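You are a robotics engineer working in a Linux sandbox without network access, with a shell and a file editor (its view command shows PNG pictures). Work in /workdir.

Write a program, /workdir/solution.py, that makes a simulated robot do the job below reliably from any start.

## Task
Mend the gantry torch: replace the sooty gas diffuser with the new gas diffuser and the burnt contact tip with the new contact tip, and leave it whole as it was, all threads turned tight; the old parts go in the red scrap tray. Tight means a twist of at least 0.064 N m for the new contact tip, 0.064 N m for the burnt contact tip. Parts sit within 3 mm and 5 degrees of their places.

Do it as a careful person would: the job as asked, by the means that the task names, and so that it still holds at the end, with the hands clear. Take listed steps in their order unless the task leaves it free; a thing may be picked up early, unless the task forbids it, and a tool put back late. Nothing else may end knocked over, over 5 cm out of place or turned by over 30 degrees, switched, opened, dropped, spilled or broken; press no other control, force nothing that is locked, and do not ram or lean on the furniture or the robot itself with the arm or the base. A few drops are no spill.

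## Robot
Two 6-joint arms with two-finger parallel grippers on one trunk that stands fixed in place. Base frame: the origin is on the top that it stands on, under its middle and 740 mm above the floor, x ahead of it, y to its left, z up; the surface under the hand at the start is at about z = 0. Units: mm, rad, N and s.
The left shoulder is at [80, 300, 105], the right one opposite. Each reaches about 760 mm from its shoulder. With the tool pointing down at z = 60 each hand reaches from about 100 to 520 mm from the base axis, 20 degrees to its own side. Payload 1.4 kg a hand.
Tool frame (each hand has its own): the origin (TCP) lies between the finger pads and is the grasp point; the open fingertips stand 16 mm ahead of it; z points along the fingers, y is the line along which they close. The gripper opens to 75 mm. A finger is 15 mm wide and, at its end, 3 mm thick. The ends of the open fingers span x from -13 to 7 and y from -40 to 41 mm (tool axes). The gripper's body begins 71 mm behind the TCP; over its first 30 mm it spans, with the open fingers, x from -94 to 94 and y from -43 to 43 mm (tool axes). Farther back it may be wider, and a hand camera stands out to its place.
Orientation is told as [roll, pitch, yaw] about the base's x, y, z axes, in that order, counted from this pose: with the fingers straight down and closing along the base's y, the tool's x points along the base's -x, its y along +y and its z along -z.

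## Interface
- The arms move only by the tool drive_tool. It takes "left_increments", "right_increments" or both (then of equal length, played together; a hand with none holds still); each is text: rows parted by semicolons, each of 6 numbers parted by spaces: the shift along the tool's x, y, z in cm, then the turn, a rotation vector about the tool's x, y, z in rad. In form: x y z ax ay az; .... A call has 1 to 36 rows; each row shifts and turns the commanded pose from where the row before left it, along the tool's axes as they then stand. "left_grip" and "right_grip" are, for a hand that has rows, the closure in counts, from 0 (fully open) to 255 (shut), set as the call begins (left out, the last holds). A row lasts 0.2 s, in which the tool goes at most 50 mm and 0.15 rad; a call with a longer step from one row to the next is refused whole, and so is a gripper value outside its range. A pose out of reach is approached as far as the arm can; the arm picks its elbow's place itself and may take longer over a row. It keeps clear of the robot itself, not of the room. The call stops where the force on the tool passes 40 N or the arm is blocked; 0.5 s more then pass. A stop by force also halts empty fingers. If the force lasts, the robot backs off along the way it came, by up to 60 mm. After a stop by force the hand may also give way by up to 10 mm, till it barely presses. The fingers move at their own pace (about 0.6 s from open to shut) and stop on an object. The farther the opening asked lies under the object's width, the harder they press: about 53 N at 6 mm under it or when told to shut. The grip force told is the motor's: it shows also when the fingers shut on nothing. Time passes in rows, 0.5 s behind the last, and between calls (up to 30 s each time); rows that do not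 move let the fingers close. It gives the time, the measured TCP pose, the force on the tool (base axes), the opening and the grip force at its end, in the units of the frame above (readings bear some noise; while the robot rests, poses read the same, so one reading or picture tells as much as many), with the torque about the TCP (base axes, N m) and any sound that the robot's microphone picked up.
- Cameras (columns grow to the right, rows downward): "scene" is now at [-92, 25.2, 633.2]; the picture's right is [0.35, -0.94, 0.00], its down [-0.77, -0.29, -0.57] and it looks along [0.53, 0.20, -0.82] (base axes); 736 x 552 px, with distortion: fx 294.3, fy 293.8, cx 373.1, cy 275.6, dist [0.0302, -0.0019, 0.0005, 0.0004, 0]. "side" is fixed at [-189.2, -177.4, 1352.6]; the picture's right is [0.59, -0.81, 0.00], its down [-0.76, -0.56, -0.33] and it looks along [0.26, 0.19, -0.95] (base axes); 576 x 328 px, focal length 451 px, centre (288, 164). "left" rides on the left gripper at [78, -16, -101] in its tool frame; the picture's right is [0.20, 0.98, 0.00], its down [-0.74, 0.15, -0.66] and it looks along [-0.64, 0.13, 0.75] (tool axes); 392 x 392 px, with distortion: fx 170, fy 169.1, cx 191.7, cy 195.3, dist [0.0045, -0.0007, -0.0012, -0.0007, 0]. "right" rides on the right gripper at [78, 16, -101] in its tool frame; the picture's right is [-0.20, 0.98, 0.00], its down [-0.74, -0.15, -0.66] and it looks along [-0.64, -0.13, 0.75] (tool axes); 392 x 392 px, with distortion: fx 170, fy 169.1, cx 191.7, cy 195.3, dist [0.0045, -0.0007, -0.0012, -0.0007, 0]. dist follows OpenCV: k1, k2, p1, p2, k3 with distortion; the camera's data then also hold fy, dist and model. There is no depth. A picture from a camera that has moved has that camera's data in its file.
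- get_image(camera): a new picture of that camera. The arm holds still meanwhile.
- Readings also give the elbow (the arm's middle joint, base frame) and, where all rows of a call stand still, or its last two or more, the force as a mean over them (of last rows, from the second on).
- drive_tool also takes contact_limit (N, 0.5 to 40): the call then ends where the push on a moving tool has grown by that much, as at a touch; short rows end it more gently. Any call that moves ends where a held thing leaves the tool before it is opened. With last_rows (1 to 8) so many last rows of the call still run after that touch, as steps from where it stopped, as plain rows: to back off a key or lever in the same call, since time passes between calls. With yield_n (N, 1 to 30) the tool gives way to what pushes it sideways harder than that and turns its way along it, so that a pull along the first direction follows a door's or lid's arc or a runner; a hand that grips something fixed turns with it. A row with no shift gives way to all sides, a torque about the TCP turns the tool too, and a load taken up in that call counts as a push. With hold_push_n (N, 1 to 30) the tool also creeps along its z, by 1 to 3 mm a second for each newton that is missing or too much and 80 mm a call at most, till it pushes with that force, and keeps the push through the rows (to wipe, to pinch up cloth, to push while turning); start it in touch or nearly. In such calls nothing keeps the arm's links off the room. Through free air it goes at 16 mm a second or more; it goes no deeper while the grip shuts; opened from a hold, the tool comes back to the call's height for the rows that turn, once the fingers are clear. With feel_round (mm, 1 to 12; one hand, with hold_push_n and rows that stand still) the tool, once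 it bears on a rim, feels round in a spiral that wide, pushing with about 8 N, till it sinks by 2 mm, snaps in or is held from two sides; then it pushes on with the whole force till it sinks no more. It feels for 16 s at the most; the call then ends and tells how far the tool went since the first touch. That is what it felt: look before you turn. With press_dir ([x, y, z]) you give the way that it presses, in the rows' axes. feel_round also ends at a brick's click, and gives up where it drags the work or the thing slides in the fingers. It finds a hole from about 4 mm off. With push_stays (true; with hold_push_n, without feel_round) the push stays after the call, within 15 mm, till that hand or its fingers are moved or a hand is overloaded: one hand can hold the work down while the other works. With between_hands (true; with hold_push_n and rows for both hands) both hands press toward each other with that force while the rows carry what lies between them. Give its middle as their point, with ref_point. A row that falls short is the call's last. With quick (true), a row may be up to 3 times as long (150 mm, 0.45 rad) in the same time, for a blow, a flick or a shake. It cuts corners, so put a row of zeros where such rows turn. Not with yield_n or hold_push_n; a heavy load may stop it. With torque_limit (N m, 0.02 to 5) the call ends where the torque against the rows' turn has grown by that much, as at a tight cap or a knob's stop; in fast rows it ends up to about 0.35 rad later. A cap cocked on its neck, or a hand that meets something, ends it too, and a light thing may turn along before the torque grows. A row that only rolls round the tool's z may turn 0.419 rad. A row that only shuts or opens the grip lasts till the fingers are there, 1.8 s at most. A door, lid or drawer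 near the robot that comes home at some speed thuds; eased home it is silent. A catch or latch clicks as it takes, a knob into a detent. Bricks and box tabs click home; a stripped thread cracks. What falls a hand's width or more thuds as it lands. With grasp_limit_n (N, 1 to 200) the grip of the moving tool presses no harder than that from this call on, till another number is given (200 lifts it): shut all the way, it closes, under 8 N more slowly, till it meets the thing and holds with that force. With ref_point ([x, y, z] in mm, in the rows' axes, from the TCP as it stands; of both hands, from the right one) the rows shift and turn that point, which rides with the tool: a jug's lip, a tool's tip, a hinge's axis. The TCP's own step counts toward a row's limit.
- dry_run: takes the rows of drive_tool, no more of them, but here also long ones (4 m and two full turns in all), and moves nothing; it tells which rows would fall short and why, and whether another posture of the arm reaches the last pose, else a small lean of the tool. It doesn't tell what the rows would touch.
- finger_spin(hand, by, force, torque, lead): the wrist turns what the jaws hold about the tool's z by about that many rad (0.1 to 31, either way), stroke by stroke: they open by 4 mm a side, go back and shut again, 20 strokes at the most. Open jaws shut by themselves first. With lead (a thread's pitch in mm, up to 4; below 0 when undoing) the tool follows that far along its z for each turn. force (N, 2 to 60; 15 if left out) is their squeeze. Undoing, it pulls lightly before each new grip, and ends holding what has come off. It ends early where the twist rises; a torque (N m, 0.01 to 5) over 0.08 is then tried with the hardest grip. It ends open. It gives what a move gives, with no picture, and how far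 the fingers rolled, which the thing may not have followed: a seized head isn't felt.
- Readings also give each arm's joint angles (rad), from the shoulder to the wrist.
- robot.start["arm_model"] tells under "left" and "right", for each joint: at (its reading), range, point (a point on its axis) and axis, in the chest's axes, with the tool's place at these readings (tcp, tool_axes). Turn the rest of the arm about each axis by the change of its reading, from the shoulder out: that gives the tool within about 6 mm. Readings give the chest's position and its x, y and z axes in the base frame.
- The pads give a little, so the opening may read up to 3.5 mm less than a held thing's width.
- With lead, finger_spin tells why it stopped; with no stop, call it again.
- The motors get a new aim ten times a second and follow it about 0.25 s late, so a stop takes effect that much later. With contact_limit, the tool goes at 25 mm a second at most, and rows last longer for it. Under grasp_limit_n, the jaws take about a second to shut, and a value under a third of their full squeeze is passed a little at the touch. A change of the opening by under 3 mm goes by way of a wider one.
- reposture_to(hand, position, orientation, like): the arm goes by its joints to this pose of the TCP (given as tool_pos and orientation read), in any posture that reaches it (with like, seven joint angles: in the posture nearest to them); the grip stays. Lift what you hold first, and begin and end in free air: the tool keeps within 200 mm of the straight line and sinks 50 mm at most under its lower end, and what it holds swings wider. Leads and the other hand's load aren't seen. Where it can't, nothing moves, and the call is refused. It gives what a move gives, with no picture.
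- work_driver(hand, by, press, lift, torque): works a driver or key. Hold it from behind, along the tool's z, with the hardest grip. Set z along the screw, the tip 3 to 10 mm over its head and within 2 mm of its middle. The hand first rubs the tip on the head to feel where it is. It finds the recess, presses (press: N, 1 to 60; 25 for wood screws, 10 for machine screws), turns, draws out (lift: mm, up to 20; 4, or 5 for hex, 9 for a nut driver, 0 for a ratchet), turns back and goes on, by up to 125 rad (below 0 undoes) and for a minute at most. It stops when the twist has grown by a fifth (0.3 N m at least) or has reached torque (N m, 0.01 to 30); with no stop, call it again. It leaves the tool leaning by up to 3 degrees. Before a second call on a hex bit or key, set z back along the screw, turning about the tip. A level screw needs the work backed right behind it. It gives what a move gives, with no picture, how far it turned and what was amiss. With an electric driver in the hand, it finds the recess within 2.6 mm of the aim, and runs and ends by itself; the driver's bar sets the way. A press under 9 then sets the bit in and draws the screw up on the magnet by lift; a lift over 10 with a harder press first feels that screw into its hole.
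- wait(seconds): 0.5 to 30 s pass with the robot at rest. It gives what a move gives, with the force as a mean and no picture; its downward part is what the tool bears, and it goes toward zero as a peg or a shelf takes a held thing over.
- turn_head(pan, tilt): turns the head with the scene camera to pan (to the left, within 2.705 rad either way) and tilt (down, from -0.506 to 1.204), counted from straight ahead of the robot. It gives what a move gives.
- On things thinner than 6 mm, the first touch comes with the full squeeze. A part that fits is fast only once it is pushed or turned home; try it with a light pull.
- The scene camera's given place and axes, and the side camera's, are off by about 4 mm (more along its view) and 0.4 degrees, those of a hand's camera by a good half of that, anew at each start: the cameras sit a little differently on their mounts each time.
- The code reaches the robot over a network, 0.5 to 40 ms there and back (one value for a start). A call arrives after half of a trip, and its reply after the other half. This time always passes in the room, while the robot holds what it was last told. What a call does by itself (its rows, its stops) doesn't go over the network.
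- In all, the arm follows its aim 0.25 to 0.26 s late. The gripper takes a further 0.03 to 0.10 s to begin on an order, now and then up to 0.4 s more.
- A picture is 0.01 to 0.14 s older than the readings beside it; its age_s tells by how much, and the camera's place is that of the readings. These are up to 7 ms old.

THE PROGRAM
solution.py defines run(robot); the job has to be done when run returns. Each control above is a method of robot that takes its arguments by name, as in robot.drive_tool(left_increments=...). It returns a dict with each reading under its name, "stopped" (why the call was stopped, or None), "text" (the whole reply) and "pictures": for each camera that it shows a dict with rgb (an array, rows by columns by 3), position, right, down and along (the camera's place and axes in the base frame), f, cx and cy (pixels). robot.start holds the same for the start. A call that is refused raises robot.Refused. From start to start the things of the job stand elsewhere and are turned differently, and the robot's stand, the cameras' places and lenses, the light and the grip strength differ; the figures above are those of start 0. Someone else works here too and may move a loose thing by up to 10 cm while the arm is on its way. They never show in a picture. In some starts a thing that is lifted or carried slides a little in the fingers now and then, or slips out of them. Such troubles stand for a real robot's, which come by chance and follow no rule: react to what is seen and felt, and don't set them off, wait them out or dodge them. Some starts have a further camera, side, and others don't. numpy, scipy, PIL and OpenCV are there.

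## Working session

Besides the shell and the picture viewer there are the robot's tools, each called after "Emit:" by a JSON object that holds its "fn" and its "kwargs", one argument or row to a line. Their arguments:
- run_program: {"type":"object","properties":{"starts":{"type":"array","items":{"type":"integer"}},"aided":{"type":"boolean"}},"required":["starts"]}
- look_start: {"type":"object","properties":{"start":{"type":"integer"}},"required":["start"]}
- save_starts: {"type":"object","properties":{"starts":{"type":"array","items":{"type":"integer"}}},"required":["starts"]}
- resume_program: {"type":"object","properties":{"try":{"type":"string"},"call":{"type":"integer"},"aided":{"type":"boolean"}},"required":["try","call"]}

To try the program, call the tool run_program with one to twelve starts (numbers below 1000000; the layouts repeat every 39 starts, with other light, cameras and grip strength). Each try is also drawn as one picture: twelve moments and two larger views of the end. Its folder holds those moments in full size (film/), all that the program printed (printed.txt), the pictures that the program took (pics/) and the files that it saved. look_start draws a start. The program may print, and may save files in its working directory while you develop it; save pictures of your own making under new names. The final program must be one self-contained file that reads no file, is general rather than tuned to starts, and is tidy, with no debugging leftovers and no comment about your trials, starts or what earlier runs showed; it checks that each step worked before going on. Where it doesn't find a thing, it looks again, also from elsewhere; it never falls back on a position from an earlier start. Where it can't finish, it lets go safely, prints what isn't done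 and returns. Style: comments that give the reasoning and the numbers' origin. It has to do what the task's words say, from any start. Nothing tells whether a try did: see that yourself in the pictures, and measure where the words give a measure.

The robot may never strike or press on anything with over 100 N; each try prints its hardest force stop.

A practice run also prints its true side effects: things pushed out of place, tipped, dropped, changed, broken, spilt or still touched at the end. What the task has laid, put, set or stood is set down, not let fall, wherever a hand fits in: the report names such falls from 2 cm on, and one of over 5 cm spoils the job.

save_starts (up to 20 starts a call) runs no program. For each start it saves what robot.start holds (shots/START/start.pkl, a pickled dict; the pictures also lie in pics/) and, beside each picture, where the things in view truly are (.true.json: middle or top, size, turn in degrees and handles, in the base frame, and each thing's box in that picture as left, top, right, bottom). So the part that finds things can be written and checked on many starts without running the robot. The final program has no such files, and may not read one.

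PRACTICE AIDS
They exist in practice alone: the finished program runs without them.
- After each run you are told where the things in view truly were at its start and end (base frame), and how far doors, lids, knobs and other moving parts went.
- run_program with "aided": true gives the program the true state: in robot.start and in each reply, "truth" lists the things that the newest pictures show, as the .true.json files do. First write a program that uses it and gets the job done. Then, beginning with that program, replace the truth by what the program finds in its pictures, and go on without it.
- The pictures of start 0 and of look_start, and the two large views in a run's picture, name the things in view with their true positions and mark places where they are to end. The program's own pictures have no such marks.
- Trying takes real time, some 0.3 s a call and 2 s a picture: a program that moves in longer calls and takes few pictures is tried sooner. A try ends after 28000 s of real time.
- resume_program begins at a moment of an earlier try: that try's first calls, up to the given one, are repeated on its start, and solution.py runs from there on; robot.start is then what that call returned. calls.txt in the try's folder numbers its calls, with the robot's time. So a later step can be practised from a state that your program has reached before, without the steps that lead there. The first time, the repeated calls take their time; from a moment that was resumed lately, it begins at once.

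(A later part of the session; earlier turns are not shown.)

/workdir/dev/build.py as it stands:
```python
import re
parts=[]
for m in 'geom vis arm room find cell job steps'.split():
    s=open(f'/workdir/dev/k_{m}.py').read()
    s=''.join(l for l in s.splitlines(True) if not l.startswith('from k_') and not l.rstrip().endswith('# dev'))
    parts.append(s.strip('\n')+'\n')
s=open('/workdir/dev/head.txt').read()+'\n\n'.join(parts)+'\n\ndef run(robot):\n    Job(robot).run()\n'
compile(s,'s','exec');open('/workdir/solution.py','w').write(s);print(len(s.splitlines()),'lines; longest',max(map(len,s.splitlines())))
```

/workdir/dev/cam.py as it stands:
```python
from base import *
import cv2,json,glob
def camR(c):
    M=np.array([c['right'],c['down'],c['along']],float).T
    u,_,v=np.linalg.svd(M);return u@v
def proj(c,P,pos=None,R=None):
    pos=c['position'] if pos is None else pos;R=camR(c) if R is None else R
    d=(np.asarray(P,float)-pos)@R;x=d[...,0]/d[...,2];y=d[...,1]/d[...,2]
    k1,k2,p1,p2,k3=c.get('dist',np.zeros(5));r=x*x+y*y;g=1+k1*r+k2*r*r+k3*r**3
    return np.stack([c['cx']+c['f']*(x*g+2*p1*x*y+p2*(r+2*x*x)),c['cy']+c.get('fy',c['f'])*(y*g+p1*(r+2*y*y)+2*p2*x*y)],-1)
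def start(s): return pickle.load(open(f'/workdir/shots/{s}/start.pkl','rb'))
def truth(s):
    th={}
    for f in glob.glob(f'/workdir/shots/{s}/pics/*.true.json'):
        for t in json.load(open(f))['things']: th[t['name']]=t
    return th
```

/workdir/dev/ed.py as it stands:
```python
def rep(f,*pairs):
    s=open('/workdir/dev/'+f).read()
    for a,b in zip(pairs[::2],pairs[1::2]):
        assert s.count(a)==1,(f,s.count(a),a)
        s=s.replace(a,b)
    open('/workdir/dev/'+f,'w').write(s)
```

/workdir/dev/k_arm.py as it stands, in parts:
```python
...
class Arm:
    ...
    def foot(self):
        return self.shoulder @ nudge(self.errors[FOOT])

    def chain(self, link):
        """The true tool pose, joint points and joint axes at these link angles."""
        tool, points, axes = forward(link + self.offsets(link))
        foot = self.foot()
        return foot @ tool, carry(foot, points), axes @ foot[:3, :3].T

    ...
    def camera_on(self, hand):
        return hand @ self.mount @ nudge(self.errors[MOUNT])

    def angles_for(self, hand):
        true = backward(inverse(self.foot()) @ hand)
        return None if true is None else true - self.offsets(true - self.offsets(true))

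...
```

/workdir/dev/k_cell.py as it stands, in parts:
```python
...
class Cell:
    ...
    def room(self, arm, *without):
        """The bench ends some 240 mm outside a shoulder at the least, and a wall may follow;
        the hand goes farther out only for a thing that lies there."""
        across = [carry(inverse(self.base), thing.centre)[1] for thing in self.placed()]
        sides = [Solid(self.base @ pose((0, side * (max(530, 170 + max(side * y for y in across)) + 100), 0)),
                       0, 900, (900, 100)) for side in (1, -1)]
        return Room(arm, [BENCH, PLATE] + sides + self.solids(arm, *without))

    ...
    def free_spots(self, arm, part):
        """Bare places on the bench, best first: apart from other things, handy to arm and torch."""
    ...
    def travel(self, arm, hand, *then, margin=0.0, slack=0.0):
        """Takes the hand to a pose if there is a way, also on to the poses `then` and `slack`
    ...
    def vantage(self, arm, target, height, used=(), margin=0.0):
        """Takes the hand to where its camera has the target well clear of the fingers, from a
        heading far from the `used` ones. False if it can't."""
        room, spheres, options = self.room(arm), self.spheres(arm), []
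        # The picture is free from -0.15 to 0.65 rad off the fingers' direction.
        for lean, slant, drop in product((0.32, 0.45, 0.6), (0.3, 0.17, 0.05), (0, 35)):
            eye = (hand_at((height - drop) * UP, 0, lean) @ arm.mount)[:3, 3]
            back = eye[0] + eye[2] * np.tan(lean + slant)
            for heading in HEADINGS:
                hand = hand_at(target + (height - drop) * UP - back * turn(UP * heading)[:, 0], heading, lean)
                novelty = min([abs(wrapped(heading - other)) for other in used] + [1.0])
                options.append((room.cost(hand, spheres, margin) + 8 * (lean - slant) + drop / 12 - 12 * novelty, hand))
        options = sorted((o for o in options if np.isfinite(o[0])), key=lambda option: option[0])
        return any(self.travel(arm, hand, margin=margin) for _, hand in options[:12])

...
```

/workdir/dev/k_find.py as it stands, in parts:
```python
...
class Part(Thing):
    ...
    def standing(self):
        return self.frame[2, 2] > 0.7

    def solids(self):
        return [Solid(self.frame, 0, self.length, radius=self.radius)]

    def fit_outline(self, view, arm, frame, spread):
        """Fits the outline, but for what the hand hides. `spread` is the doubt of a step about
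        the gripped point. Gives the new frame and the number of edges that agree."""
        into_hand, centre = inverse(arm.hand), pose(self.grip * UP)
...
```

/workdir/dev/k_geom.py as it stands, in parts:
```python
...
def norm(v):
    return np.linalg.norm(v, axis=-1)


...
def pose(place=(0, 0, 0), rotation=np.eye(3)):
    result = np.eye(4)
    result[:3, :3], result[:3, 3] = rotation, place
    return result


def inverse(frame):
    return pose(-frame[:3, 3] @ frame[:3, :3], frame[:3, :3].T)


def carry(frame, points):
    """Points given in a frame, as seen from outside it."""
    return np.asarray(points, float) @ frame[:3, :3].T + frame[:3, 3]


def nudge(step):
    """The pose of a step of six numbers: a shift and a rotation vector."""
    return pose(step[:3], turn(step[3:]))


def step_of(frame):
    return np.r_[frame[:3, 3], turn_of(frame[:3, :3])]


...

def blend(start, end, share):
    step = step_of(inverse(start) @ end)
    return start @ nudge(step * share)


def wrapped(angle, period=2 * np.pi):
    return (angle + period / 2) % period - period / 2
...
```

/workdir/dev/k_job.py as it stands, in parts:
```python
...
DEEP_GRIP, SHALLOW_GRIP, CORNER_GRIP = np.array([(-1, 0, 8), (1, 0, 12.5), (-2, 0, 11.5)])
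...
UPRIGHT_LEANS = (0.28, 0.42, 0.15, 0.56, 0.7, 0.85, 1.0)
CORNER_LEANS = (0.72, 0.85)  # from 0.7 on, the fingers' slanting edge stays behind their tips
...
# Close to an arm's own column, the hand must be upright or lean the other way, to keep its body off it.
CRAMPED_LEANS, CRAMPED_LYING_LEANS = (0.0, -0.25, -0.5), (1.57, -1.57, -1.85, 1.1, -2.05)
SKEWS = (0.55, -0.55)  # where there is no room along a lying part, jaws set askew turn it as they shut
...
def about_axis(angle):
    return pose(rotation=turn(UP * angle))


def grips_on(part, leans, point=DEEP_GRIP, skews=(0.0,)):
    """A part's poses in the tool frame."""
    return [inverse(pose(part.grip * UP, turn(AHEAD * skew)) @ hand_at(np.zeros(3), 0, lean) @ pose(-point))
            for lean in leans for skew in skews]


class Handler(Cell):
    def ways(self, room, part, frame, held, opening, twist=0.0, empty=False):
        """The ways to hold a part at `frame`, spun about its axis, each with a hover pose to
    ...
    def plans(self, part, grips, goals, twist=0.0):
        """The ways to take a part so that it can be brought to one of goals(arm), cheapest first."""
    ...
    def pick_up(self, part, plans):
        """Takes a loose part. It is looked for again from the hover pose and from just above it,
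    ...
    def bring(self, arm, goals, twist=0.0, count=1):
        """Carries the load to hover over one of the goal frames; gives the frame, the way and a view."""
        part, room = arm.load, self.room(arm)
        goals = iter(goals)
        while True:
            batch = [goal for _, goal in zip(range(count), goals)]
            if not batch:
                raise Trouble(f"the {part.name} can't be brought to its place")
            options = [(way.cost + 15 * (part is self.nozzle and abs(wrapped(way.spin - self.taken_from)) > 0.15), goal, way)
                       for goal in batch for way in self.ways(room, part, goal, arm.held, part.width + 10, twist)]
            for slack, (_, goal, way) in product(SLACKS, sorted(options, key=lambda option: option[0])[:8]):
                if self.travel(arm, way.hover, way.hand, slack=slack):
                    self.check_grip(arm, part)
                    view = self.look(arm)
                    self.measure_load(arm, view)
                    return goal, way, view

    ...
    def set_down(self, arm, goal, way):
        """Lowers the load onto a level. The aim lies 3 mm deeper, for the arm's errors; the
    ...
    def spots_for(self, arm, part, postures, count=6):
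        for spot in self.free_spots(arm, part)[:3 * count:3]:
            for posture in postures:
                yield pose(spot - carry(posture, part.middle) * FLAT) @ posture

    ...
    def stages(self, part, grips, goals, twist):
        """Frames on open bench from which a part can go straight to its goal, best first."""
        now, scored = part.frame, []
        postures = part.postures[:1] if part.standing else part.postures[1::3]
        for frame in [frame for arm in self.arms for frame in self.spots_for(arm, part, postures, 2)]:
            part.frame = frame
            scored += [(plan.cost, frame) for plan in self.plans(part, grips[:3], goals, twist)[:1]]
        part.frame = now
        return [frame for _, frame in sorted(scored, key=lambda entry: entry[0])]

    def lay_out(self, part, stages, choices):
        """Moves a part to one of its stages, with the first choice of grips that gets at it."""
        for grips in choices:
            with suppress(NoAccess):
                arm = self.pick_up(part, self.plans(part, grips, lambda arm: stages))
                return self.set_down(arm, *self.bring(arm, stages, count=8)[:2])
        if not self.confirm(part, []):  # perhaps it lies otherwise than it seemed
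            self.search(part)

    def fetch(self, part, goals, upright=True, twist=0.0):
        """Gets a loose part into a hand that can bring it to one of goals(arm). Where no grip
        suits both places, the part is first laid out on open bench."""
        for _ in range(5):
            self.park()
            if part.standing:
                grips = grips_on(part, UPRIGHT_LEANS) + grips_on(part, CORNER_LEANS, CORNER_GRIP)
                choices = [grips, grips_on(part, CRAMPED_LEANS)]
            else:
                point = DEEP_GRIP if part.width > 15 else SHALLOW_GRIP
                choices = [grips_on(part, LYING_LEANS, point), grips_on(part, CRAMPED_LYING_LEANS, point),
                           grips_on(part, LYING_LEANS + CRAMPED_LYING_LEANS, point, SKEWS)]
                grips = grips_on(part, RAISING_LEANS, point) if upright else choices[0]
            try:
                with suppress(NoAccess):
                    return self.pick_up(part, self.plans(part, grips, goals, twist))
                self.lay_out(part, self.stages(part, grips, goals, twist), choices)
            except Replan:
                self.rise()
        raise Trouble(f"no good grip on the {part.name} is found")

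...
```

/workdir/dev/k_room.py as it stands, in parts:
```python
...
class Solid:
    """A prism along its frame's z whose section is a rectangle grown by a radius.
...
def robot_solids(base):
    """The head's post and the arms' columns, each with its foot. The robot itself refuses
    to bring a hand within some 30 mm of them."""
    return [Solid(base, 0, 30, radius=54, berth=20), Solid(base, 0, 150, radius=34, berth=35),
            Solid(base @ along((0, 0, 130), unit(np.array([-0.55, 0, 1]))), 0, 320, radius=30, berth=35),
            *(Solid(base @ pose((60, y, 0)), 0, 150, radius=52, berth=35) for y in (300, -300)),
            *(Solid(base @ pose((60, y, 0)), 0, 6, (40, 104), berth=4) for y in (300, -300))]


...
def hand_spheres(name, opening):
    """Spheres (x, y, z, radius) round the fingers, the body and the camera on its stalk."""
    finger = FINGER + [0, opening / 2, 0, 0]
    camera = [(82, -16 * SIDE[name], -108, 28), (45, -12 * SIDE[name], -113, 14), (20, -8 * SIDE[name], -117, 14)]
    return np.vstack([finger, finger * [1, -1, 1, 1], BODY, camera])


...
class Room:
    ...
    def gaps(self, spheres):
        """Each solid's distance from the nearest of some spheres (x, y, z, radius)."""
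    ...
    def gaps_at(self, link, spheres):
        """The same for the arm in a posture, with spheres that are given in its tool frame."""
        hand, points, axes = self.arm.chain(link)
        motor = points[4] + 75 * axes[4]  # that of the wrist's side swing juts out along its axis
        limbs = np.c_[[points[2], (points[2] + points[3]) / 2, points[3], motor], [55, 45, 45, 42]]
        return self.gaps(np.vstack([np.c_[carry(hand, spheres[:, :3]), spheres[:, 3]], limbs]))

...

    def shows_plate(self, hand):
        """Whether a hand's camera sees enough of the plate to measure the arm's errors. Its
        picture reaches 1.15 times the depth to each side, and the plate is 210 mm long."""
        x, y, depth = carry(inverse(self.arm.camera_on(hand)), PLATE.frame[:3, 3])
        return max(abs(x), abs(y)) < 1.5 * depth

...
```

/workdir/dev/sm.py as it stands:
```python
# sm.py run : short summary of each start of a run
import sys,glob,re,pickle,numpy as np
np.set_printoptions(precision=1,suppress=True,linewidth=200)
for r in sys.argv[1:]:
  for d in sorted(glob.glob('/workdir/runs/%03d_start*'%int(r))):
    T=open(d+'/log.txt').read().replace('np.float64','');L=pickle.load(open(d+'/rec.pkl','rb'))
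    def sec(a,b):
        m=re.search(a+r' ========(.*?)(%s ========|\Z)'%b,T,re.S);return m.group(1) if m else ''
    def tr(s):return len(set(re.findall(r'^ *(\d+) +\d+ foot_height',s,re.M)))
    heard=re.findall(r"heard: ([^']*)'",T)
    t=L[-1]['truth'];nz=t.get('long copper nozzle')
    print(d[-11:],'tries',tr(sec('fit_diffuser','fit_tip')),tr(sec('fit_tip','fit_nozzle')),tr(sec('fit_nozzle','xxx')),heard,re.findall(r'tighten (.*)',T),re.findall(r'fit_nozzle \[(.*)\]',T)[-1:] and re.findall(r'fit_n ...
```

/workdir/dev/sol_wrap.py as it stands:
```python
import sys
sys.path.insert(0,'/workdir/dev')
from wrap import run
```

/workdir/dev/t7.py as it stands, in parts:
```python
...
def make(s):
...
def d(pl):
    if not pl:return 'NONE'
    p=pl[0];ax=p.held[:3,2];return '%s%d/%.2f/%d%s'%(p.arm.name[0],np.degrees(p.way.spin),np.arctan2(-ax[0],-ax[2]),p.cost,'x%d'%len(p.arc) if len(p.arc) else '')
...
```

View /workdir/pics/s.png

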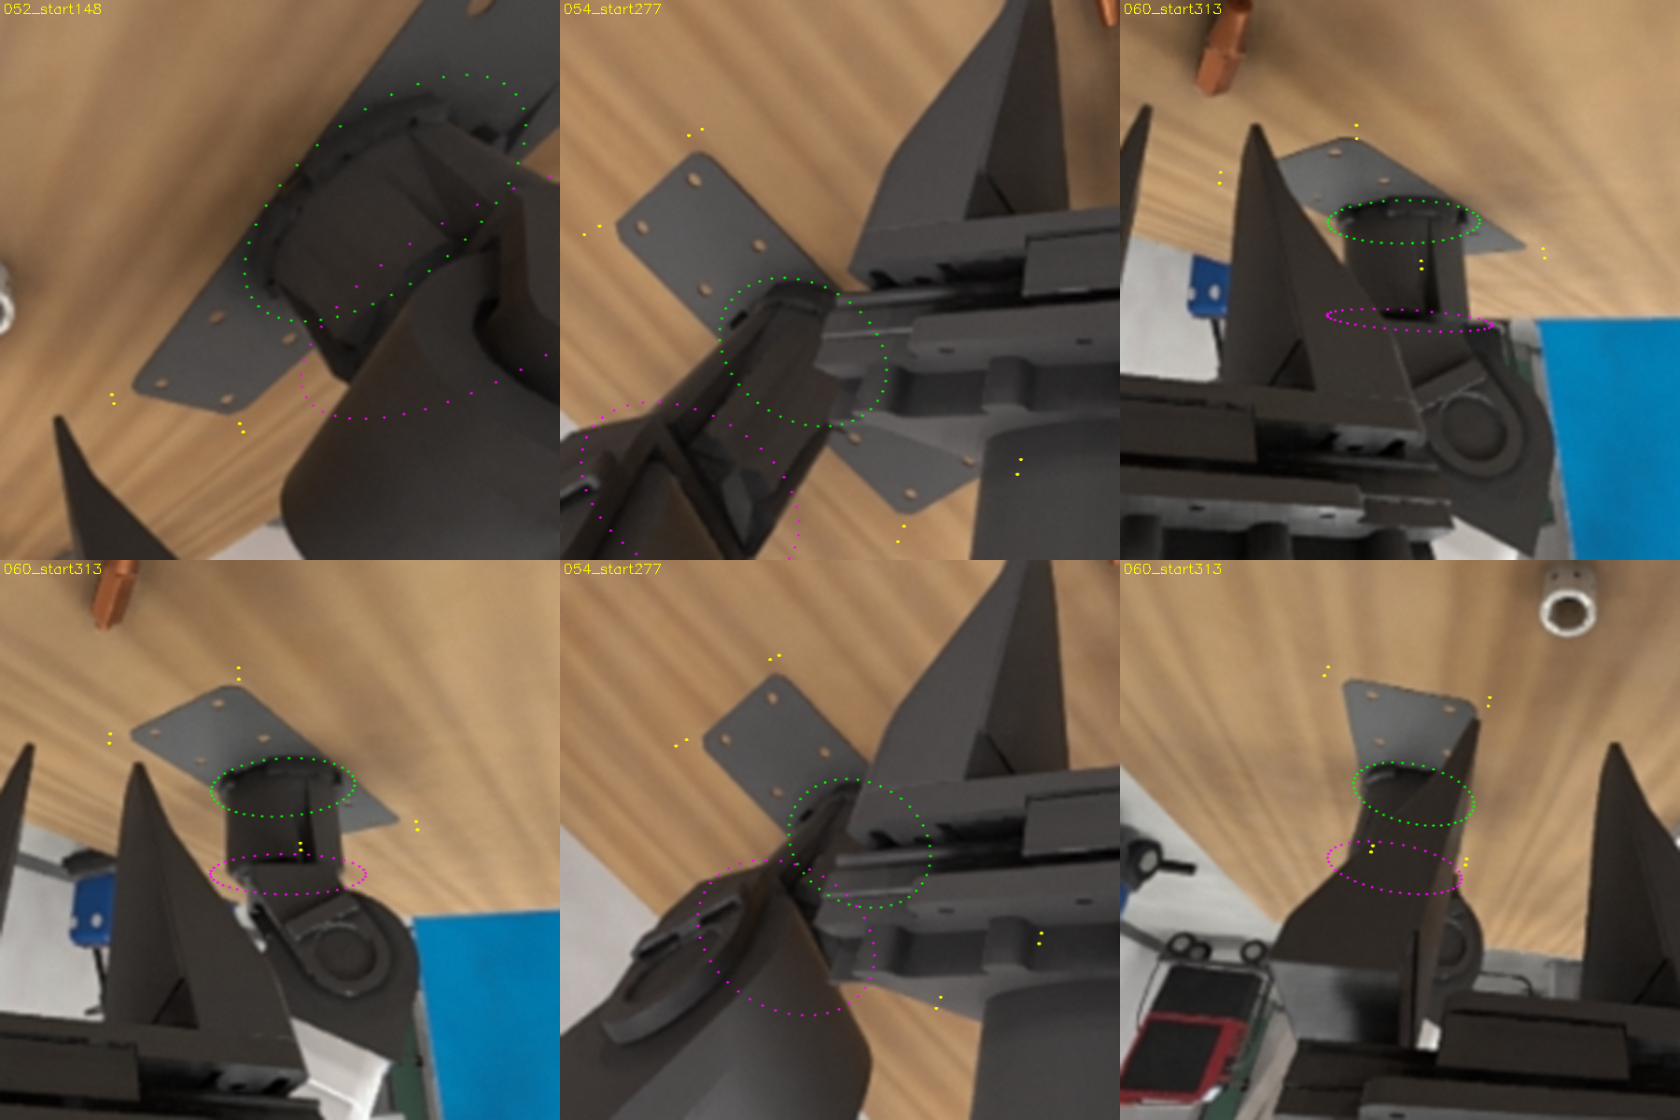

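```bash
cd /workdir/dev; cat ed.py; mkdir -p bak_v5 && cp k_*.py bak_v5/; grep -n "blend" *.py | grep -v "^solution"; cat > e.py <<'E'
import ed
ed.rep('k_geom.py','''def blend(start, end, share):
    step = step_of(inverse(start) @ end)
    return start @ nudge(step * share)


''','')
ed.rep('k_room.py','''    """The head's post and the arms' columns, each with its foot. The robot itself refuses
    to bring a hand within some 30 mm of them."""''','''    """The head's post with its foot; each arm's shoulder, column and foot plate. The robot
    itself mostly refuses to bring a hand within some 30 mm of them."""''',
'''            *(Solid(base @ pose((60, y, 0)), 0, 150, radius=52, berth=35) for y in (300, -300)),
            *(Solid(base @ pose((60, y, 0)), 0, 6, (40, 104), berth=4) for y in (300, -300))]''',
'''            *(solid for foot in (base @ pose((60, y, 0)) for y in (300, -300)) for solid in (
                Solid(foot, 60, 150, radius=52, berth=35), Solid(foot, 0, 60, radius=39, berth=40),
                Solid(foot, 0, 2.5, (37, 103), berth=6)))]''',
'''    def shows_plate(self, hand):''','''    def upper_arm_hides(self, place, hand):
        _, points, _ = self.arm.chain(self.arm.angles_for(hand))
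        sight = np.linspace(place, self.arm.camera_on(hand)[:3, 3], 20)
        return norm(np.linspace(points[1], points[2], 15)[:, None] - sight).min() < 45

    def shows_plate(self, hand):''')
ed.rep('k_cell.py','''        return any(self.travel(arm, hand, margin=margin) for _, hand in options[:12])''',
'''        hands = (hand for _, hand in options if not room.upper_arm_hides(target, hand))
        return any(self.travel(arm, hand, margin=margin) for hand in islice(hands, 12))''')
ed.rep('k_job.py','''CRAMPED_LEANS, CRAMPED_LYING_LEANS = (0.0, -0.25, -0.5), (1.57, -1.57, -1.85, 1.1, -2.05)''',
'''CRAMPED_LEANS = (0.0, -0.25, -0.5, -0.68)  # beyond that, its body comes down on the bench
CRAMPED_LYING_LEANS = (1.57, -1.57, -1.85, 1.1, -2.05, 0.95, -2.2)''',
'''            batch = [goal for _, goal in zip(range(count), goals)]''','''            batch = list(islice(goals, count))''')
E
python3 e.py; grep -n "itertools" *.py head.txt | grep -v "^solution"
```

```text
def rep(f,*pairs):
    s=open('/workdir/dev/'+f).read()
    for a,b in zip(pairs[::2],pairs[1::2]):
        assert s.count(a)==1,(f,s.count(a),a)
        s=s.replace(a,b)
    open('/workdir/dev/'+f,'w').write(s)
k_geom.py:81:def blend(start, end, share):
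k_geom.py:4:from itertools import product
```

```bash
cd /workdir/dev; sed -i 's/^from itertools import product/from itertools import islice, product/' k_geom.py; grep -n "import" head.txt build.py; cat > t42.py <<'E'
from t7 import *
j=make(16)
for p in j.old_tip,j.old_diffuser,j.nozzle:p.frame=None;p.mounted=False
p=j.new_diffuser
for xy in (104,-260),(110,-300),(115,-330),(110,-230),(108,-355),(125,-270):
    p.frame=pose(carry(j.base,(*xy,0)));t0=time.time()
    grips=grips_on(p,UPRIGHT_LEANS)+grips_on(p,CORNER_LEANS,CORNER_GRIP)
    st=j.stages(p,grips,lambda a:[p.home],0)
    pl=j.plans(p,grips_on(p,CRAMPED_LEANS),lambda a:st)
    print(xy,len(st),len(pl),[d([q]) for q in pl[:12]],'%ds'%(time.time()-t0))
E
python3 t42.py
```

```text
build.py:1:import re
(104, -260) 4 0 [] 1s
(110, -300) 4 0 [] 1s
(115, -330) 4 0 [] 1s
(110, -230) 4 0 [] 2s
(108, -355) 4 0 [] 1s
(125, -270) 4 0 [] 2s
```

```bash
cd /workdir/dev; cat > t43.py <<'E'
from t7 import *
j=make(16)
for p in j.old_tip,j.old_diffuser,j.nozzle:p.frame=None;p.mounted=False
p=j.new_diffuser;a=j.arms[0]
p.frame=pose(carry(j.base,(104,-260,0)));room=j.room(a,p)
for lean in -.5,-.68,-.8:
  for pt in DEEP_GRIP,CORNER_GRIP:
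    held=grips_on(p,[lean],pt)[0]
    for h in -30,-15,0,15:
        hand=p.frame@about_axis(np.radians(h))@inverse(held);link=a.angles_for(hand);S=hand_spheres('right',29)
        g=room.gaps_at(link,S);w=[room.gaps(np.c_[carry(hand,s[None,:3]),s[3:]]).min() for s in S]
        print(lean,pt,h,link.round(2).tolist(),[(int(i),round(float(g[i]),1)) for i in np.argsort(g)[:3]],S[np.argmin(w)],round(min(w),1))
E
python3 t43.py
```

```text
-0.5 [-1.  0.  8.] -30 [-0.14, -0.13, 2.61, 1.14, 0.18, -0.34] [(17, -7.0), (18, 1.6), (19, 2.0)] [ -7.1 -27.6 -48.   13.1] -7.0
-0.5 [-1.  0.  8.] -15 [0.05, -0.08, 2.57, 1.14, 0.15, -0.28] [(17, -11.7), (18, 1.6), (19, 3.5)] [  82.   16. -108.   28.] -11.7
-0.5 [-1.  0.  8.] 0 [0.24, -0.04, 2.53, 1.14, 0.11, -0.21] [(17, -16.9), (18, 3.1), (0, 4.5)] [  82.   16. -108.   28.] -16.9
-0.5 [-1.  0.  8.] 15 [0.42, -0.02, 2.51, 1.15, 0.07, -0.14] [(17, -21.9), (26, 1.5), (19, 3.5)] [  82.   16. -108.   28.] -21.9
-0.5 [-2.   0.  11.5] -30 [-0.14, -0.14, 2.6, 1.16, 0.18, -0.34] [(17, -6.3), (18, 1.9), (19, 5.5)] [ -7.1 -27.6 -48.   13.1] -6.3
-0.5 [-2.   0.  11.5] -15 [0.05, -0.09, 2.56, 1.16, 0.15, -0.28] [(17, -10.2), (18, 2.1), (19, 6.8)] [  82.   16. -108.   28.] -10.2
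-0.5 [-2.   0.  11.5] 0 [0.24, -0.05, 2.52, 1.16, 0.11, -0.21] [(17, -14.8), (18, 3.8), (0, 8.0)] [  82.   16. -108.   28.] -14.8
-0.5 [-2.   0.  11.5] 15 [0.42, -0.03, 2.5, 1.16, 0.07, -0.14] [(17, -18.7), (26, 2.6), (19, 6.8)] [  82.   16. -108.   28.] -18.7
-0.68 [-1.  0.  8.] -30 [-0.19, 0.1, 2.55, 1.15, 0.21, -0.27] [(17, -2.1), (18, 1.6), (19, 2.0)] [  82.   16. -108.   28.] -2.1
-0.68 [-1.  0.  8.] -15 [0.02, 0.14, 2.5, 1.16, 0.17, -0.22] [(17, -2.0), (18, 1.4), (19, 2.7)] [  82.   16. -108.   28.] -2.0
-0.68 [-1.  0.  8.] 0 [0.21, 0.18, 2.46, 1.17, 0.13, -0.16] [(17, -2.7), (18, 2.9), (0, 4.5)] [  82.   16. -108.   28.] -2.7
-0.68 [-1.  0.  8.] 15 [0.4, 0.2, 2.43, 1.19, 0.09, -0.11] [(17, -4.4), (26, 0.9), (19, 2.7)] [  82.   16. -108.   28.] -4.4
-0.68 [-2.   0.  11.5] -30 [-0.19, 0.09, 2.54, 1.16, 0.21, -0.26] [(17, -0.7), (18, 2.0), (19, 5.3)] [  82.   16. -108.   28.] -0.7
-0.68 [-2.   0.  11.5] -15 [0.01, 0.14, 2.49, 1.18, 0.17, -0.22] [(17, -0.3), (18, 2.2), (19, 6.3)] [  82.   16. -108.   28.] -0.3
-0.68 [-2.   0.  11.5] 0 [0.21, 0.17, 2.45, 1.19, 0.13, -0.16] [(17, -0.9), (18, 4.1), (0, 7.8)] [  82.   16. -108.   28.] -0.9
-0.68 [-2.   0.  11.5] 15 [0.4, 0.19, 2.42, 1.2, 0.09, -0.11] [(17, -2.3), (26, 1.3), (19, 6.3)] [  82.   16. -108.   28.] -2.3
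-0.8 [-1.  0.  8.] -30 [-0.21, 0.25, 2.5, 1.16, 0.22, -0.22] [(25, -3.9), (0, 0.1), (18, 1.6)] [-76. -26. -88.  26.] 0.1
-0.8 [-1.  0.  8.] -15 [-0.0, 0.29, 2.45, 1.18, 0.19, -0.18] [(0, 0.1), (18, 1.4), (19, 2.4)] [-76. -26. -88.  26.] 0.1
-0.8 [-1.  0.  8.] 0 [0.2, 0.32, 2.41, 1.2, 0.14, -0.14] [(0, 0.1), (18, 2.8), (19, 5.1)] [-76. -26. -88.  26.] 0.1
-0.8 [-1.  0.  8.] 15 [0.39, 0.34, 2.38, 1.22, 0.09, -0.09] [(0, 0.1), (26, 0.1), (19, 2.4)] [-76. -26. -88.  26.] 0.1
-0.8 [-2.   0.  11.5] -30 [-0.21, 0.24, 2.49, 1.18, 0.22, -0.22] [(25, -0.5), (18, 2.1), (0, 3.2)] [  4.7 -15.8  14.    1.3] 2.1
-0.8 [-2.   0.  11.5] -15 [-0.0, 0.28, 2.44, 1.2, 0.18, -0.18] [(18, 2.4), (0, 3.2), (25, 5.0)] [  4.7 -15.8  14.    1.3] 2.4
-0.8 [-2.   0.  11.5] 0 [0.2, 0.31, 2.4, 1.22, 0.14, -0.14] [(0, 3.2), (18, 4.3), (19, 8.5)] [-76. -26. -88.  26.] 3.2
-0.8 [-2.   0.  11.5] 15 [0.39, 0.33, 2.37, 1.24, 0.09, -0.09] [(26, 1.5), (0, 3.2), (1, 5.4)] [-19.4  27.6 -48.   13.1] 1.5
```

```bash
cd /workdir/dev; cat > e.py <<'E'
import ed
ed.rep('k_job.py','''CRAMPED_LEANS = (0.0, -0.25, -0.5, -0.68)  # beyond that, its body comes down on the bench
CRAMPED_LYING_LEANS = (1.57, -1.57, -1.85, 1.1, -2.05, 0.95, -2.2)''',
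'''CRAMPED_LEANS = (0.0, -0.25, -0.5)
CRAMPED_CORNER_LEANS = (-0.65, -0.76)  # beyond that, its body comes down on the bench
CRAMPED_LYING_LEANS = (1.57, -1.57, -1.85, 1.1, -2.05, 0.92, -2.22)''',
'''                choices = [grips, grips_on(part, CRAMPED_LEANS)]''',
'''                choices = [grips, grips_on(part, CRAMPED_LEANS), grips_on(part, CRAMPED_CORNER_LEANS, CORNER_GRIP)]''')
E
python3 e.py; sed -i 's/grips_on(p,CRAMPED_LEANS)/grips_on(p,CRAMPED_LEANS)+grips_on(p,CRAMPED_CORNER_LEANS,CORNER_GRIP)/' t42.py; python3 t42.py
```

```text
(104, -260) 4 0 [] 2s
(110, -300) 4 0 [] 2s
(115, -330) 4 0 [] 2s
(110, -230) 4 0 [] 2s
(108, -355) 4 0 [] 2s
(125, -270) 4 0 [] 2s
```

```bash
cd /workdir/dev; cat > t43.py <<'E'
from t7 import *
j=make(16)
for p in j.old_tip,j.old_diffuser,j.nozzle:p.frame=None;p.mounted=False
p=j.new_diffuser;a=j.arms[0]
p.frame=pose(carry(j.base,(104,-260,0)));room=j.room(a,p)
grips=grips_on(p,UPRIGHT_LEANS)+grips_on(p,CORNER_LEANS,CORNER_GRIP)
st=j.stages(p,grips,lambda a:[p.home],0);print([carry(inverse(j.base),s[:3,3]) for s in st])
for held in grips_on(p,CRAMPED_LEANS)+grips_on(p,CRAMPED_CORNER_LEANS,CORNER_GRIP):
    print([(int(w.cost),round(np.degrees(w.spin))) for w in j.ways(room,p,p.frame,held,29)],[len(j.ways(room,p,s,held,30)) for s in st])
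print([carry(inverse(j.base),s)[:2] for s in j.free_spots(a,p)[:20]])
E
python3 t43.py
```

```text
[array([125., -50.,   0.]), array([125., -25.,   0.]), array([125.,   0.,   0.]), array([125.,  25.,   0.])]
[] [11, 9, 8, 9]
[] [11, 12, 13, 10]
[] [0, 0, 0, 0]
[] [0, 0, 0, 0]
[(90, 15), (91, 0), (110, -15)] [0, 0, 0, 0]
[array([125.,  25.]), array([125.,   0.]), array([125., -25.]), array([125., -50.]), array([ 300., -225.]), array([125.,  50.]), array([ 275., -250.]), array([ 375., -375.]), array([100., -50.]), array([ 375., -400.]), array([ 350., -375.]), array([ 300., -250.]), array([100.,  25.]), array([ 375., -350.]), array([100.,  75.]), array([100., -75.]), array([100.,  50.]), array([ 400., -375.]), array([ 350., -400.]), array([ 350., -350.])]
```

```bash
cd /workdir/dev; cat > e.py <<'E'
import ed
ed.rep('k_job.py','''        now, scored = part.frame, []
        postures = part.postures[:1] if part.standing else part.postures[1::3]
        for frame in [frame for arm in self.arms for frame in self.spots_for(arm, part, postures, 2)]:''',
'''        now, scored = part.frame, []
        for frame in [frame for arm in self.arms for frame in self.spots_for(arm, part, part.like_postures, 2)]:''',
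'''        """Moves a part to one of its stages, with the first choice of grips that gets at it."""
        for grips in choices:
            with suppress(NoAccess):
                arm = self.pick_up(part, self.plans(part, grips, lambda arm: stages))
                return self.set_down(arm, *self.bring(arm, stages, count=8)[:2])
''','''        """Moves a part to one of its stages, or failing that to any bare place, with the first
        choice of grips that gets at it."""
        postures = part.like_postures
        for goals, grips in product((lambda arm: stages, lambda arm: self.spots_for(arm, part, postures, 8)), choices):
            with suppress(NoAccess):
                arm = self.pick_up(part, self.plans(part, grips, goals))
                return self.set_down(arm, *self.bring(arm, goals(arm), count=8)[:2])
''')
ed.rep('k_find.py','''        return self.frame[2, 2] > 0.7

''','''        return self.frame[2, 2] > 0.7

    @property
    def like_postures(self):
        """Standing if it stands, else lying in a dozen directions."""
        return self.postures[:1] if self.standing else self.postures[1::3]

''')
E
python3 e.py; cp sol_wrap.py ../solution.py; cat probe_res.py
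```

```text
# development only: takes up from a moment at which the old parts are scrapped and the arms parked
from wrap import *
import wrap
def run(robot):
    r=dict(robot.wait(seconds=1));r['pictures']={n:robot.get_image(camera=n)['pictures'][n] for n in('left','right')};r['truth']=None
    class R:
        start=r;Refused=robot.Refused
        def __getattr__(s,n):return getattr(robot,n)
    su=Cell.set_up
    def set_up(j):
        for p in j.nozzle,j.old_tip,j.old_diffuser:p.mounted,p.frame=False,None
        m=Arm.move;Arm.move=lambda *a,**k:None
        try:su(j)
        finally:Arm.move=m
        for a in j.arms:a.jaws(75)
    Cell.set_up=set_up
    wrap.run(R())
```

Emit:
{"fn": "run_program", "kwargs": {
  "starts": [406,445,484,523,562,601],
  "aided": true
}}

```text
start 406: the program ran to its end; ended at 916 s after 431 calls; force stops 0; side effects: none; picture: runs/068_start406/film.png
truly, at the start (base frame, mm): new gas diffuser middle [189.0, -250.0, 10.0], turned -127.0 degrees; new contact tip middle [140.0, -201.0, 23.0], turned -16.0 degrees; long copper nozzle middle [230.0, -140.0, 103.0], turned -90.0 degrees; scrap top [220.0, 160.0, 4.0], turned -90.0 degrees; red scrap tray middle [220.0, 160.0, 16.0], turned -90.0 degrees; leaflet middle [459.0, -74.0, 133.0], turned -91.0 degrees
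truly, at the end (base frame, mm): new gas diffuser middle [230.0, -140.0, 89.0], turned -54.0 degrees; new contact tip middle [230.0, -140.0, 117.0], turned 21.0 degrees; long copper nozzle middle [230.0, -140.0, 103.0], turned -90.0 degrees; sooty gas diffuser middle [223.0, 160.0, 14.0], turned -44.0 degrees; burnt contact tip middle [222.0, 131.0, 27.0], turned -120.0 degrees; scrap top [220.0, 160.0, 4.0], turned -90.0 degrees; red scrap tray middle [220.0, 160.0, 16.0], turned -90.0 degrees; leaflet middle [459.0, -74.0, 133.0], turned -91.0 degrees
The torch is mended.
calls 431 pics 47 time 915.9 cpu 19

start 445: the program ran to its end; ended at 975 s after 467 calls; force stops 0; side effects: none; picture: runs/068_start445/film.png
truly, at the start (base frame, mm): new gas diffuser middle [189.0, -250.0, 10.0], turned -127.0 degrees; new contact tip middle [140.0, -201.0, 23.0], turned -16.0 degrees; long copper nozzle middle [230.0, -140.0, 103.0], turned -90.0 degrees; burnt contact tip middle [230.0, -140.0, 117.0], turned -90.0 degrees; scrap top [220.0, 160.0, 4.0], turned -90.0 degrees; red scrap tray middle [220.0, 160.0, 16.0], turned -90.0 degrees; leaflet middle [459.0, -74.0, 133.0], turned -91.0 degrees
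truly, at the end (base frame, mm): new gas diffuser middle [230.0, -140.0, 89.0], turned -54.0 degrees; new contact tip middle [230.0, -140.0, 117.0], turned 29.0 degrees; long copper nozzle middle [229.0, -141.0, 103.0], turned -90.0 degrees; sooty gas diffuser middle [220.0, 161.0, 14.0], turned -30.0 degrees; burnt contact tip middle [221.0, 128.0, 27.0], turned -120.0 degrees; scrap top [220.0, 160.0, 4.0], turned -90.0 degrees; red scrap tray middle [220.0, 160.0, 16.0], turned -90.0 degrees; leaflet middle [459.0, -74.0, 133.0], turned -91.0 degrees
The torch is mended.
calls 467 pics 47 time 975.0 cpu 21

start 484: the program ran to its end; ended at 940 s after 437 calls; force stops 0; side effects: none; picture: runs/068_start484/film.png
truly, at the start (base frame, mm): new gas diffuser middle [189.0, -250.0, 10.0], turned -127.0 degrees; new contact tip middle [140.0, -201.0, 23.0], turned -16.0 degrees; long copper nozzle middle [230.0, -140.0, 103.0], turned -90.0 degrees; scrap top [220.0, 160.0, 4.0], turned -90.0 degrees; red scrap tray middle [220.0, 160.0, 16.0], turned -90.0 degrees; leaflet middle [459.0, -74.0, 133.0], turned -91.0 degrees
truly, at the end (base frame, mm): new gas diffuser middle [230.0, -140.0, 89.0], turned -53.0 degrees; new contact tip middle [230.0, -140.0, 117.0], turned 35.0 degrees; long copper nozzle middle [230.0, -140.0, 103.0], turned -90.0 degrees; sooty gas diffuser middle [225.0, 160.0, 14.0], turned -30.0 degrees; burnt contact tip middle [226.0, 130.0, 27.0], turned -120.0 degrees; scrap top [220.0, 160.0, 4.0], turned -90.0 degrees; red scrap tray middle [220.0, 160.0, 16.0], turned -90.0 degrees; leaflet middle [459.0, -74.0, 133.0], turned -91.0 degrees
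The torch is mended.
calls 437 pics 47 time 939.7 cpu 20

start 523: the program ran to its end; ended at 1114 s after 541 calls; force stops 0; side effects: none; picture: runs/068_start523/film.png
truly, at the start (base frame, mm): new gas diffuser middle [189.0, -250.0, 10.0], turned -127.0 degrees; new contact tip middle [140.0, -201.0, 23.0], turned -16.0 degrees; long copper nozzle middle [230.0, -140.0, 103.0], turned -90.0 degrees; scrap top [220.0, 160.0, 4.0], turned -90.0 degrees; red scrap tray middle [220.0, 160.0, 16.0], turned -90.0 degrees; leaflet middle [459.0, -74.0, 133.0], turned -91.0 degrees
truly, at the end (base frame, mm): new gas diffuser middle [230.0, -140.0, 89.0], turned -179.0 degrees; new contact tip middle [230.0, -140.0, 117.0], turned 30.0 degrees; long copper nozzle middle [230.0, -140.0, 103.0], turned -91.0 degrees; sooty gas diffuser middle [221.0, 163.0, 14.0], turned -48.0 degrees; burnt contact tip middle [219.0, 126.0, 27.0], turned -120.0 degrees; scrap top [221.0, 162.0, 4.0], turned -90.0 degrees; red scrap tray middle [221.0, 162.0, 16.0], turned -90.0 degrees; leaflet middle [459.0, -74.0, 133.0], turned -91.0 degrees
Trouble in the step 'fit the new gas diffuser': the right hand does not get to its place
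Trouble in the step 'fit the new gas diffuser': the right hand does not get to its place
The torch is mended.
calls 541 pics 58 time 1113.2 cpu 41

start 562: the program ran to its end; ended at 932 s after 439 calls; force stops 0; side effects: none; picture: runs/068_start562/film.png
truly, at the start (base frame, mm): new gas diffuser middle [189.0, -250.0, 10.0], turned -127.0 degrees; new contact tip middle [140.0, -201.0, 23.0], turned -16.0 degrees; long copper nozzle middle [230.0, -140.0, 103.0], turned -90.0 degrees; scrap top [220.0, 160.0, 4.0], turned -90.0 degrees; red scrap tray middle [220.0, 160.0, 16.0], turned -90.0 degrees; leaflet middle [459.0, -74.0, 133.0], turned -91.0 degrees
truly, at the end (base frame, mm): new gas diffuser middle [230.0, -140.0, 89.0], turned -60.0 degrees; new contact tip middle [230.0, -140.0, 117.0], turned 32.0 degrees; long copper nozzle middle [229.0, -141.0, 104.0], turned -90.0 degrees; sooty gas diffuser middle [228.0, 160.0, 14.0], turned -24.0 degrees; burnt contact tip middle [228.0, 129.0, 27.0], turned -121.0 degrees; scrap top [220.0, 160.0, 4.0], turned -90.0 degrees; red scrap tray middle [220.0, 160.0, 16.0], turned -90.0 degrees; leaflet middle [459.0, -74.0, 133.0], turned -91.0 degrees
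The torch is mended.
calls 439 pics 47 time 932.0 cpu 20

start 601: the program ran to its end; ended at 934 s after 442 calls; force stops 0; side effects: none; picture: runs/068_start601/film.png
truly, at the start (base frame, mm): new gas diffuser middle [189.0, -250.0, 10.0], turned -127.0 degrees; new contact tip middle [140.0, -201.0, 23.0], turned -16.0 degrees; long copper nozzle middle [230.0, -140.0, 103.0], turned -90.0 degrees; scrap top [220.0, 160.0, 4.0], turned -90.0 degrees; red scrap tray middle [220.0, 160.0, 16.0], turned -90.0 degrees; leaflet middle [459.0, -74.0, 133.0], turned -91.0 degrees
truly, at the end (base frame, mm): new gas diffuser middle [230.0, -140.0, 89.0], turned -54.0 degrees; new contact tip middle [230.0, -140.0, 117.0], turned -90.0 degrees; long copper nozzle middle [230.0, -140.0, 103.0], turned -91.0 degrees; sooty gas diffuser middle [224.0, 162.0, 14.0], turned -44.0 degrees; burnt contact tip middle [223.0, 131.0, 27.0], turned -121.0 degrees; scrap top [220.0, 160.0, 4.0], turned -90.0 degrees; red scrap tray middle [220.0, 160.0, 16.0], turned -90.0 degrees; leaflet middle [459.0, -74.0, 133.0], turned -91.0 degrees
The torch is mended.
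calls 442 pics 47 time 933.9 cpu 20
```

```bash
cd /workdir/dev; cp solution_v5.py ../solution.py; python3 sm.py 68; sed -n '/fit_diffuser/,/fit_tip/p' ../runs/068_start406/log.txt | cut -c1-190 | head -90
```

```text
68_start406 tries 2 1 2 ['pop', 'snap'] ['[(0.06), (0.18)] friction 0.03'] -0.8 (-90.0, 1) [] oor 0 dry 0 settle 1
68_start445 tries 3 1 2 ['pop', 'snap'] ['[0.0, 0.19] friction 0.03'] -1.3 (-90.0, 2) [] oor 0 dry 0 settle 2
68_start484 tries 2 1 2 ['pop', 'snap'] ['[0.14, 0.15, 0.08, 0.0, 0.12, 0.22] friction 0.03'] -0.3 (-90.0, 0) [] oor 0 dry 0 settle 0
68_start523 tries 3 1 2 ['pop', 'snap'] ['[0.05, 0.21] friction 0.03'] -1. (-91.0, 0) ['the new gas diffuser lies otherwise than it seemed', 'no hand gets at the new gas diffuser', 'no hand gets at the new gas diffuser', 'no hand gets at the new gas diffuser', 'the right hand does not get to its place', 'no hand gets at the new gas diffuser', 'no hand gets at the new gas diffuser', 'no hand gets at the new gas diffuser', 'the right hand does not get to its place', 'no hand gets at the new gas diffuser', 'no hand gets at the new gas diffuser', 'no hand gets at the new gas diffuser'] oor 0 dry 22 settle 2
68_start562 tries 2 1 2 ['pop', 'snap'] ['[(0.03), (0.15), (0.05), (0.01), (0.05), (0.2)] friction 0.03'] -1.6 (-90.0, 2) [] oor 0 dry 0 settle 2
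68_start601 tries 2 1 2 ['pop', 'snap'] ['[0.06, 0.23] friction 0.03'] -1. (-91.0, 0) [] oor 0 dry 4 settle 1
 184  414 fit_diffuser ========
 188  426 sees scrap tray [ -8.1 301.4  16. ] up fit1.03 err [1.9 1.4 0. ]
 188  426 sees tip rack [  31. -221.    8.] up fit0.98 err False
 188  426 sees new contact tip [-89.3 -62.2  22.5] up fit0.97 err [ 0.7 -1.2 -0.5]
 188  426 sees new gas diffuser [ -40.6 -109.8   10. ] up fit0.87 err [0.4 0.2 0. ]
 188  426 sees nozzle [-105.4  158.2   38. ] up fit1.02 err [-0.4  0.2  0. ]
 188  426 sees burnt contact tip [ -8.8 270.5  26.5] up fit0.63 err [-0.8 -0.5 -0.5]
 188  426 sees sooty gas diffuser NO (true [ -7. 300.  14.])
 188  426 survey #22
 191  433 approach new gas diffuser cost14 op38 arc0 r [ -42.  -106.4   95.9] h-29 l0.27 o38.2
 192  433 sight_torch #23 True r [ -41.8 -106.3   96.1] h-29 l0.27 o38.2 sd0.3
 192  433 sees new gas diffuser [ -40.2 -109.9   10. ] up fit1.03 err [0.8 0.1 0. ]
 194  435 sight_torch #24 True r [ -42.7 -107.6   46.1] h-29 l0.27 o38.2 sd0.3
 194  435 sees new gas diffuser [ -40.2 -109.9   10. ] up fit1.03 err [0.8 0.1 0. ]
 201  448 shut_on r [ -42.6 -108.8   20.5] h-28 l0.28 o19.1 F[-0.9 -0.3 -0.4]
 202  451 lift r [ -44.3 -109.6   93.6] h-28 l0.28 o19.1
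 205  456 sight_torch #25 True r [ -3.   -1.7 146.6] h44 l0.28 o19.1 sd0.2 load err [-0.2 -0.   0.1]
 205  456 measure_load [-0.1 -0.3  0.7 -0.   0.  -0. ] 28 -> err [-0.  -0.3  0.7]
 205  456 bring r [ -3.   -1.7 146.6] h44 l0.28 o19.1 goal [ 0.  0. 79.]
 207  457 sight_torch #26 True r [ -1.2  -3.4 131.9] h44 l0.28 o19.1 sd0.2 load err [0.6 0.1 1.1]
 215  470 foot_height [ 0.1  0.4 93.9] F[0.4 1.2 0.9]
 215  470 foot_height [ 0.1  0.4 93.9] F[0.4 1.2 0.9]
 216  473 foot_height [-0.  -0.  79.7] F[-1.  -1.   4.4]
 216  473 let_go r [-2.  -1.5 99.5] h45 l0.28 o18.9 foot [-0.  -0.  79.7] F[-1.  -1.   4.4]
 220  478 sight_torch #27 True r [ -1.7  -1.7 153.2] h45 l0.28 o32.7 sd0.2
 220  478 check_on_torch 0.68
 220  478 fit_tip ========
```

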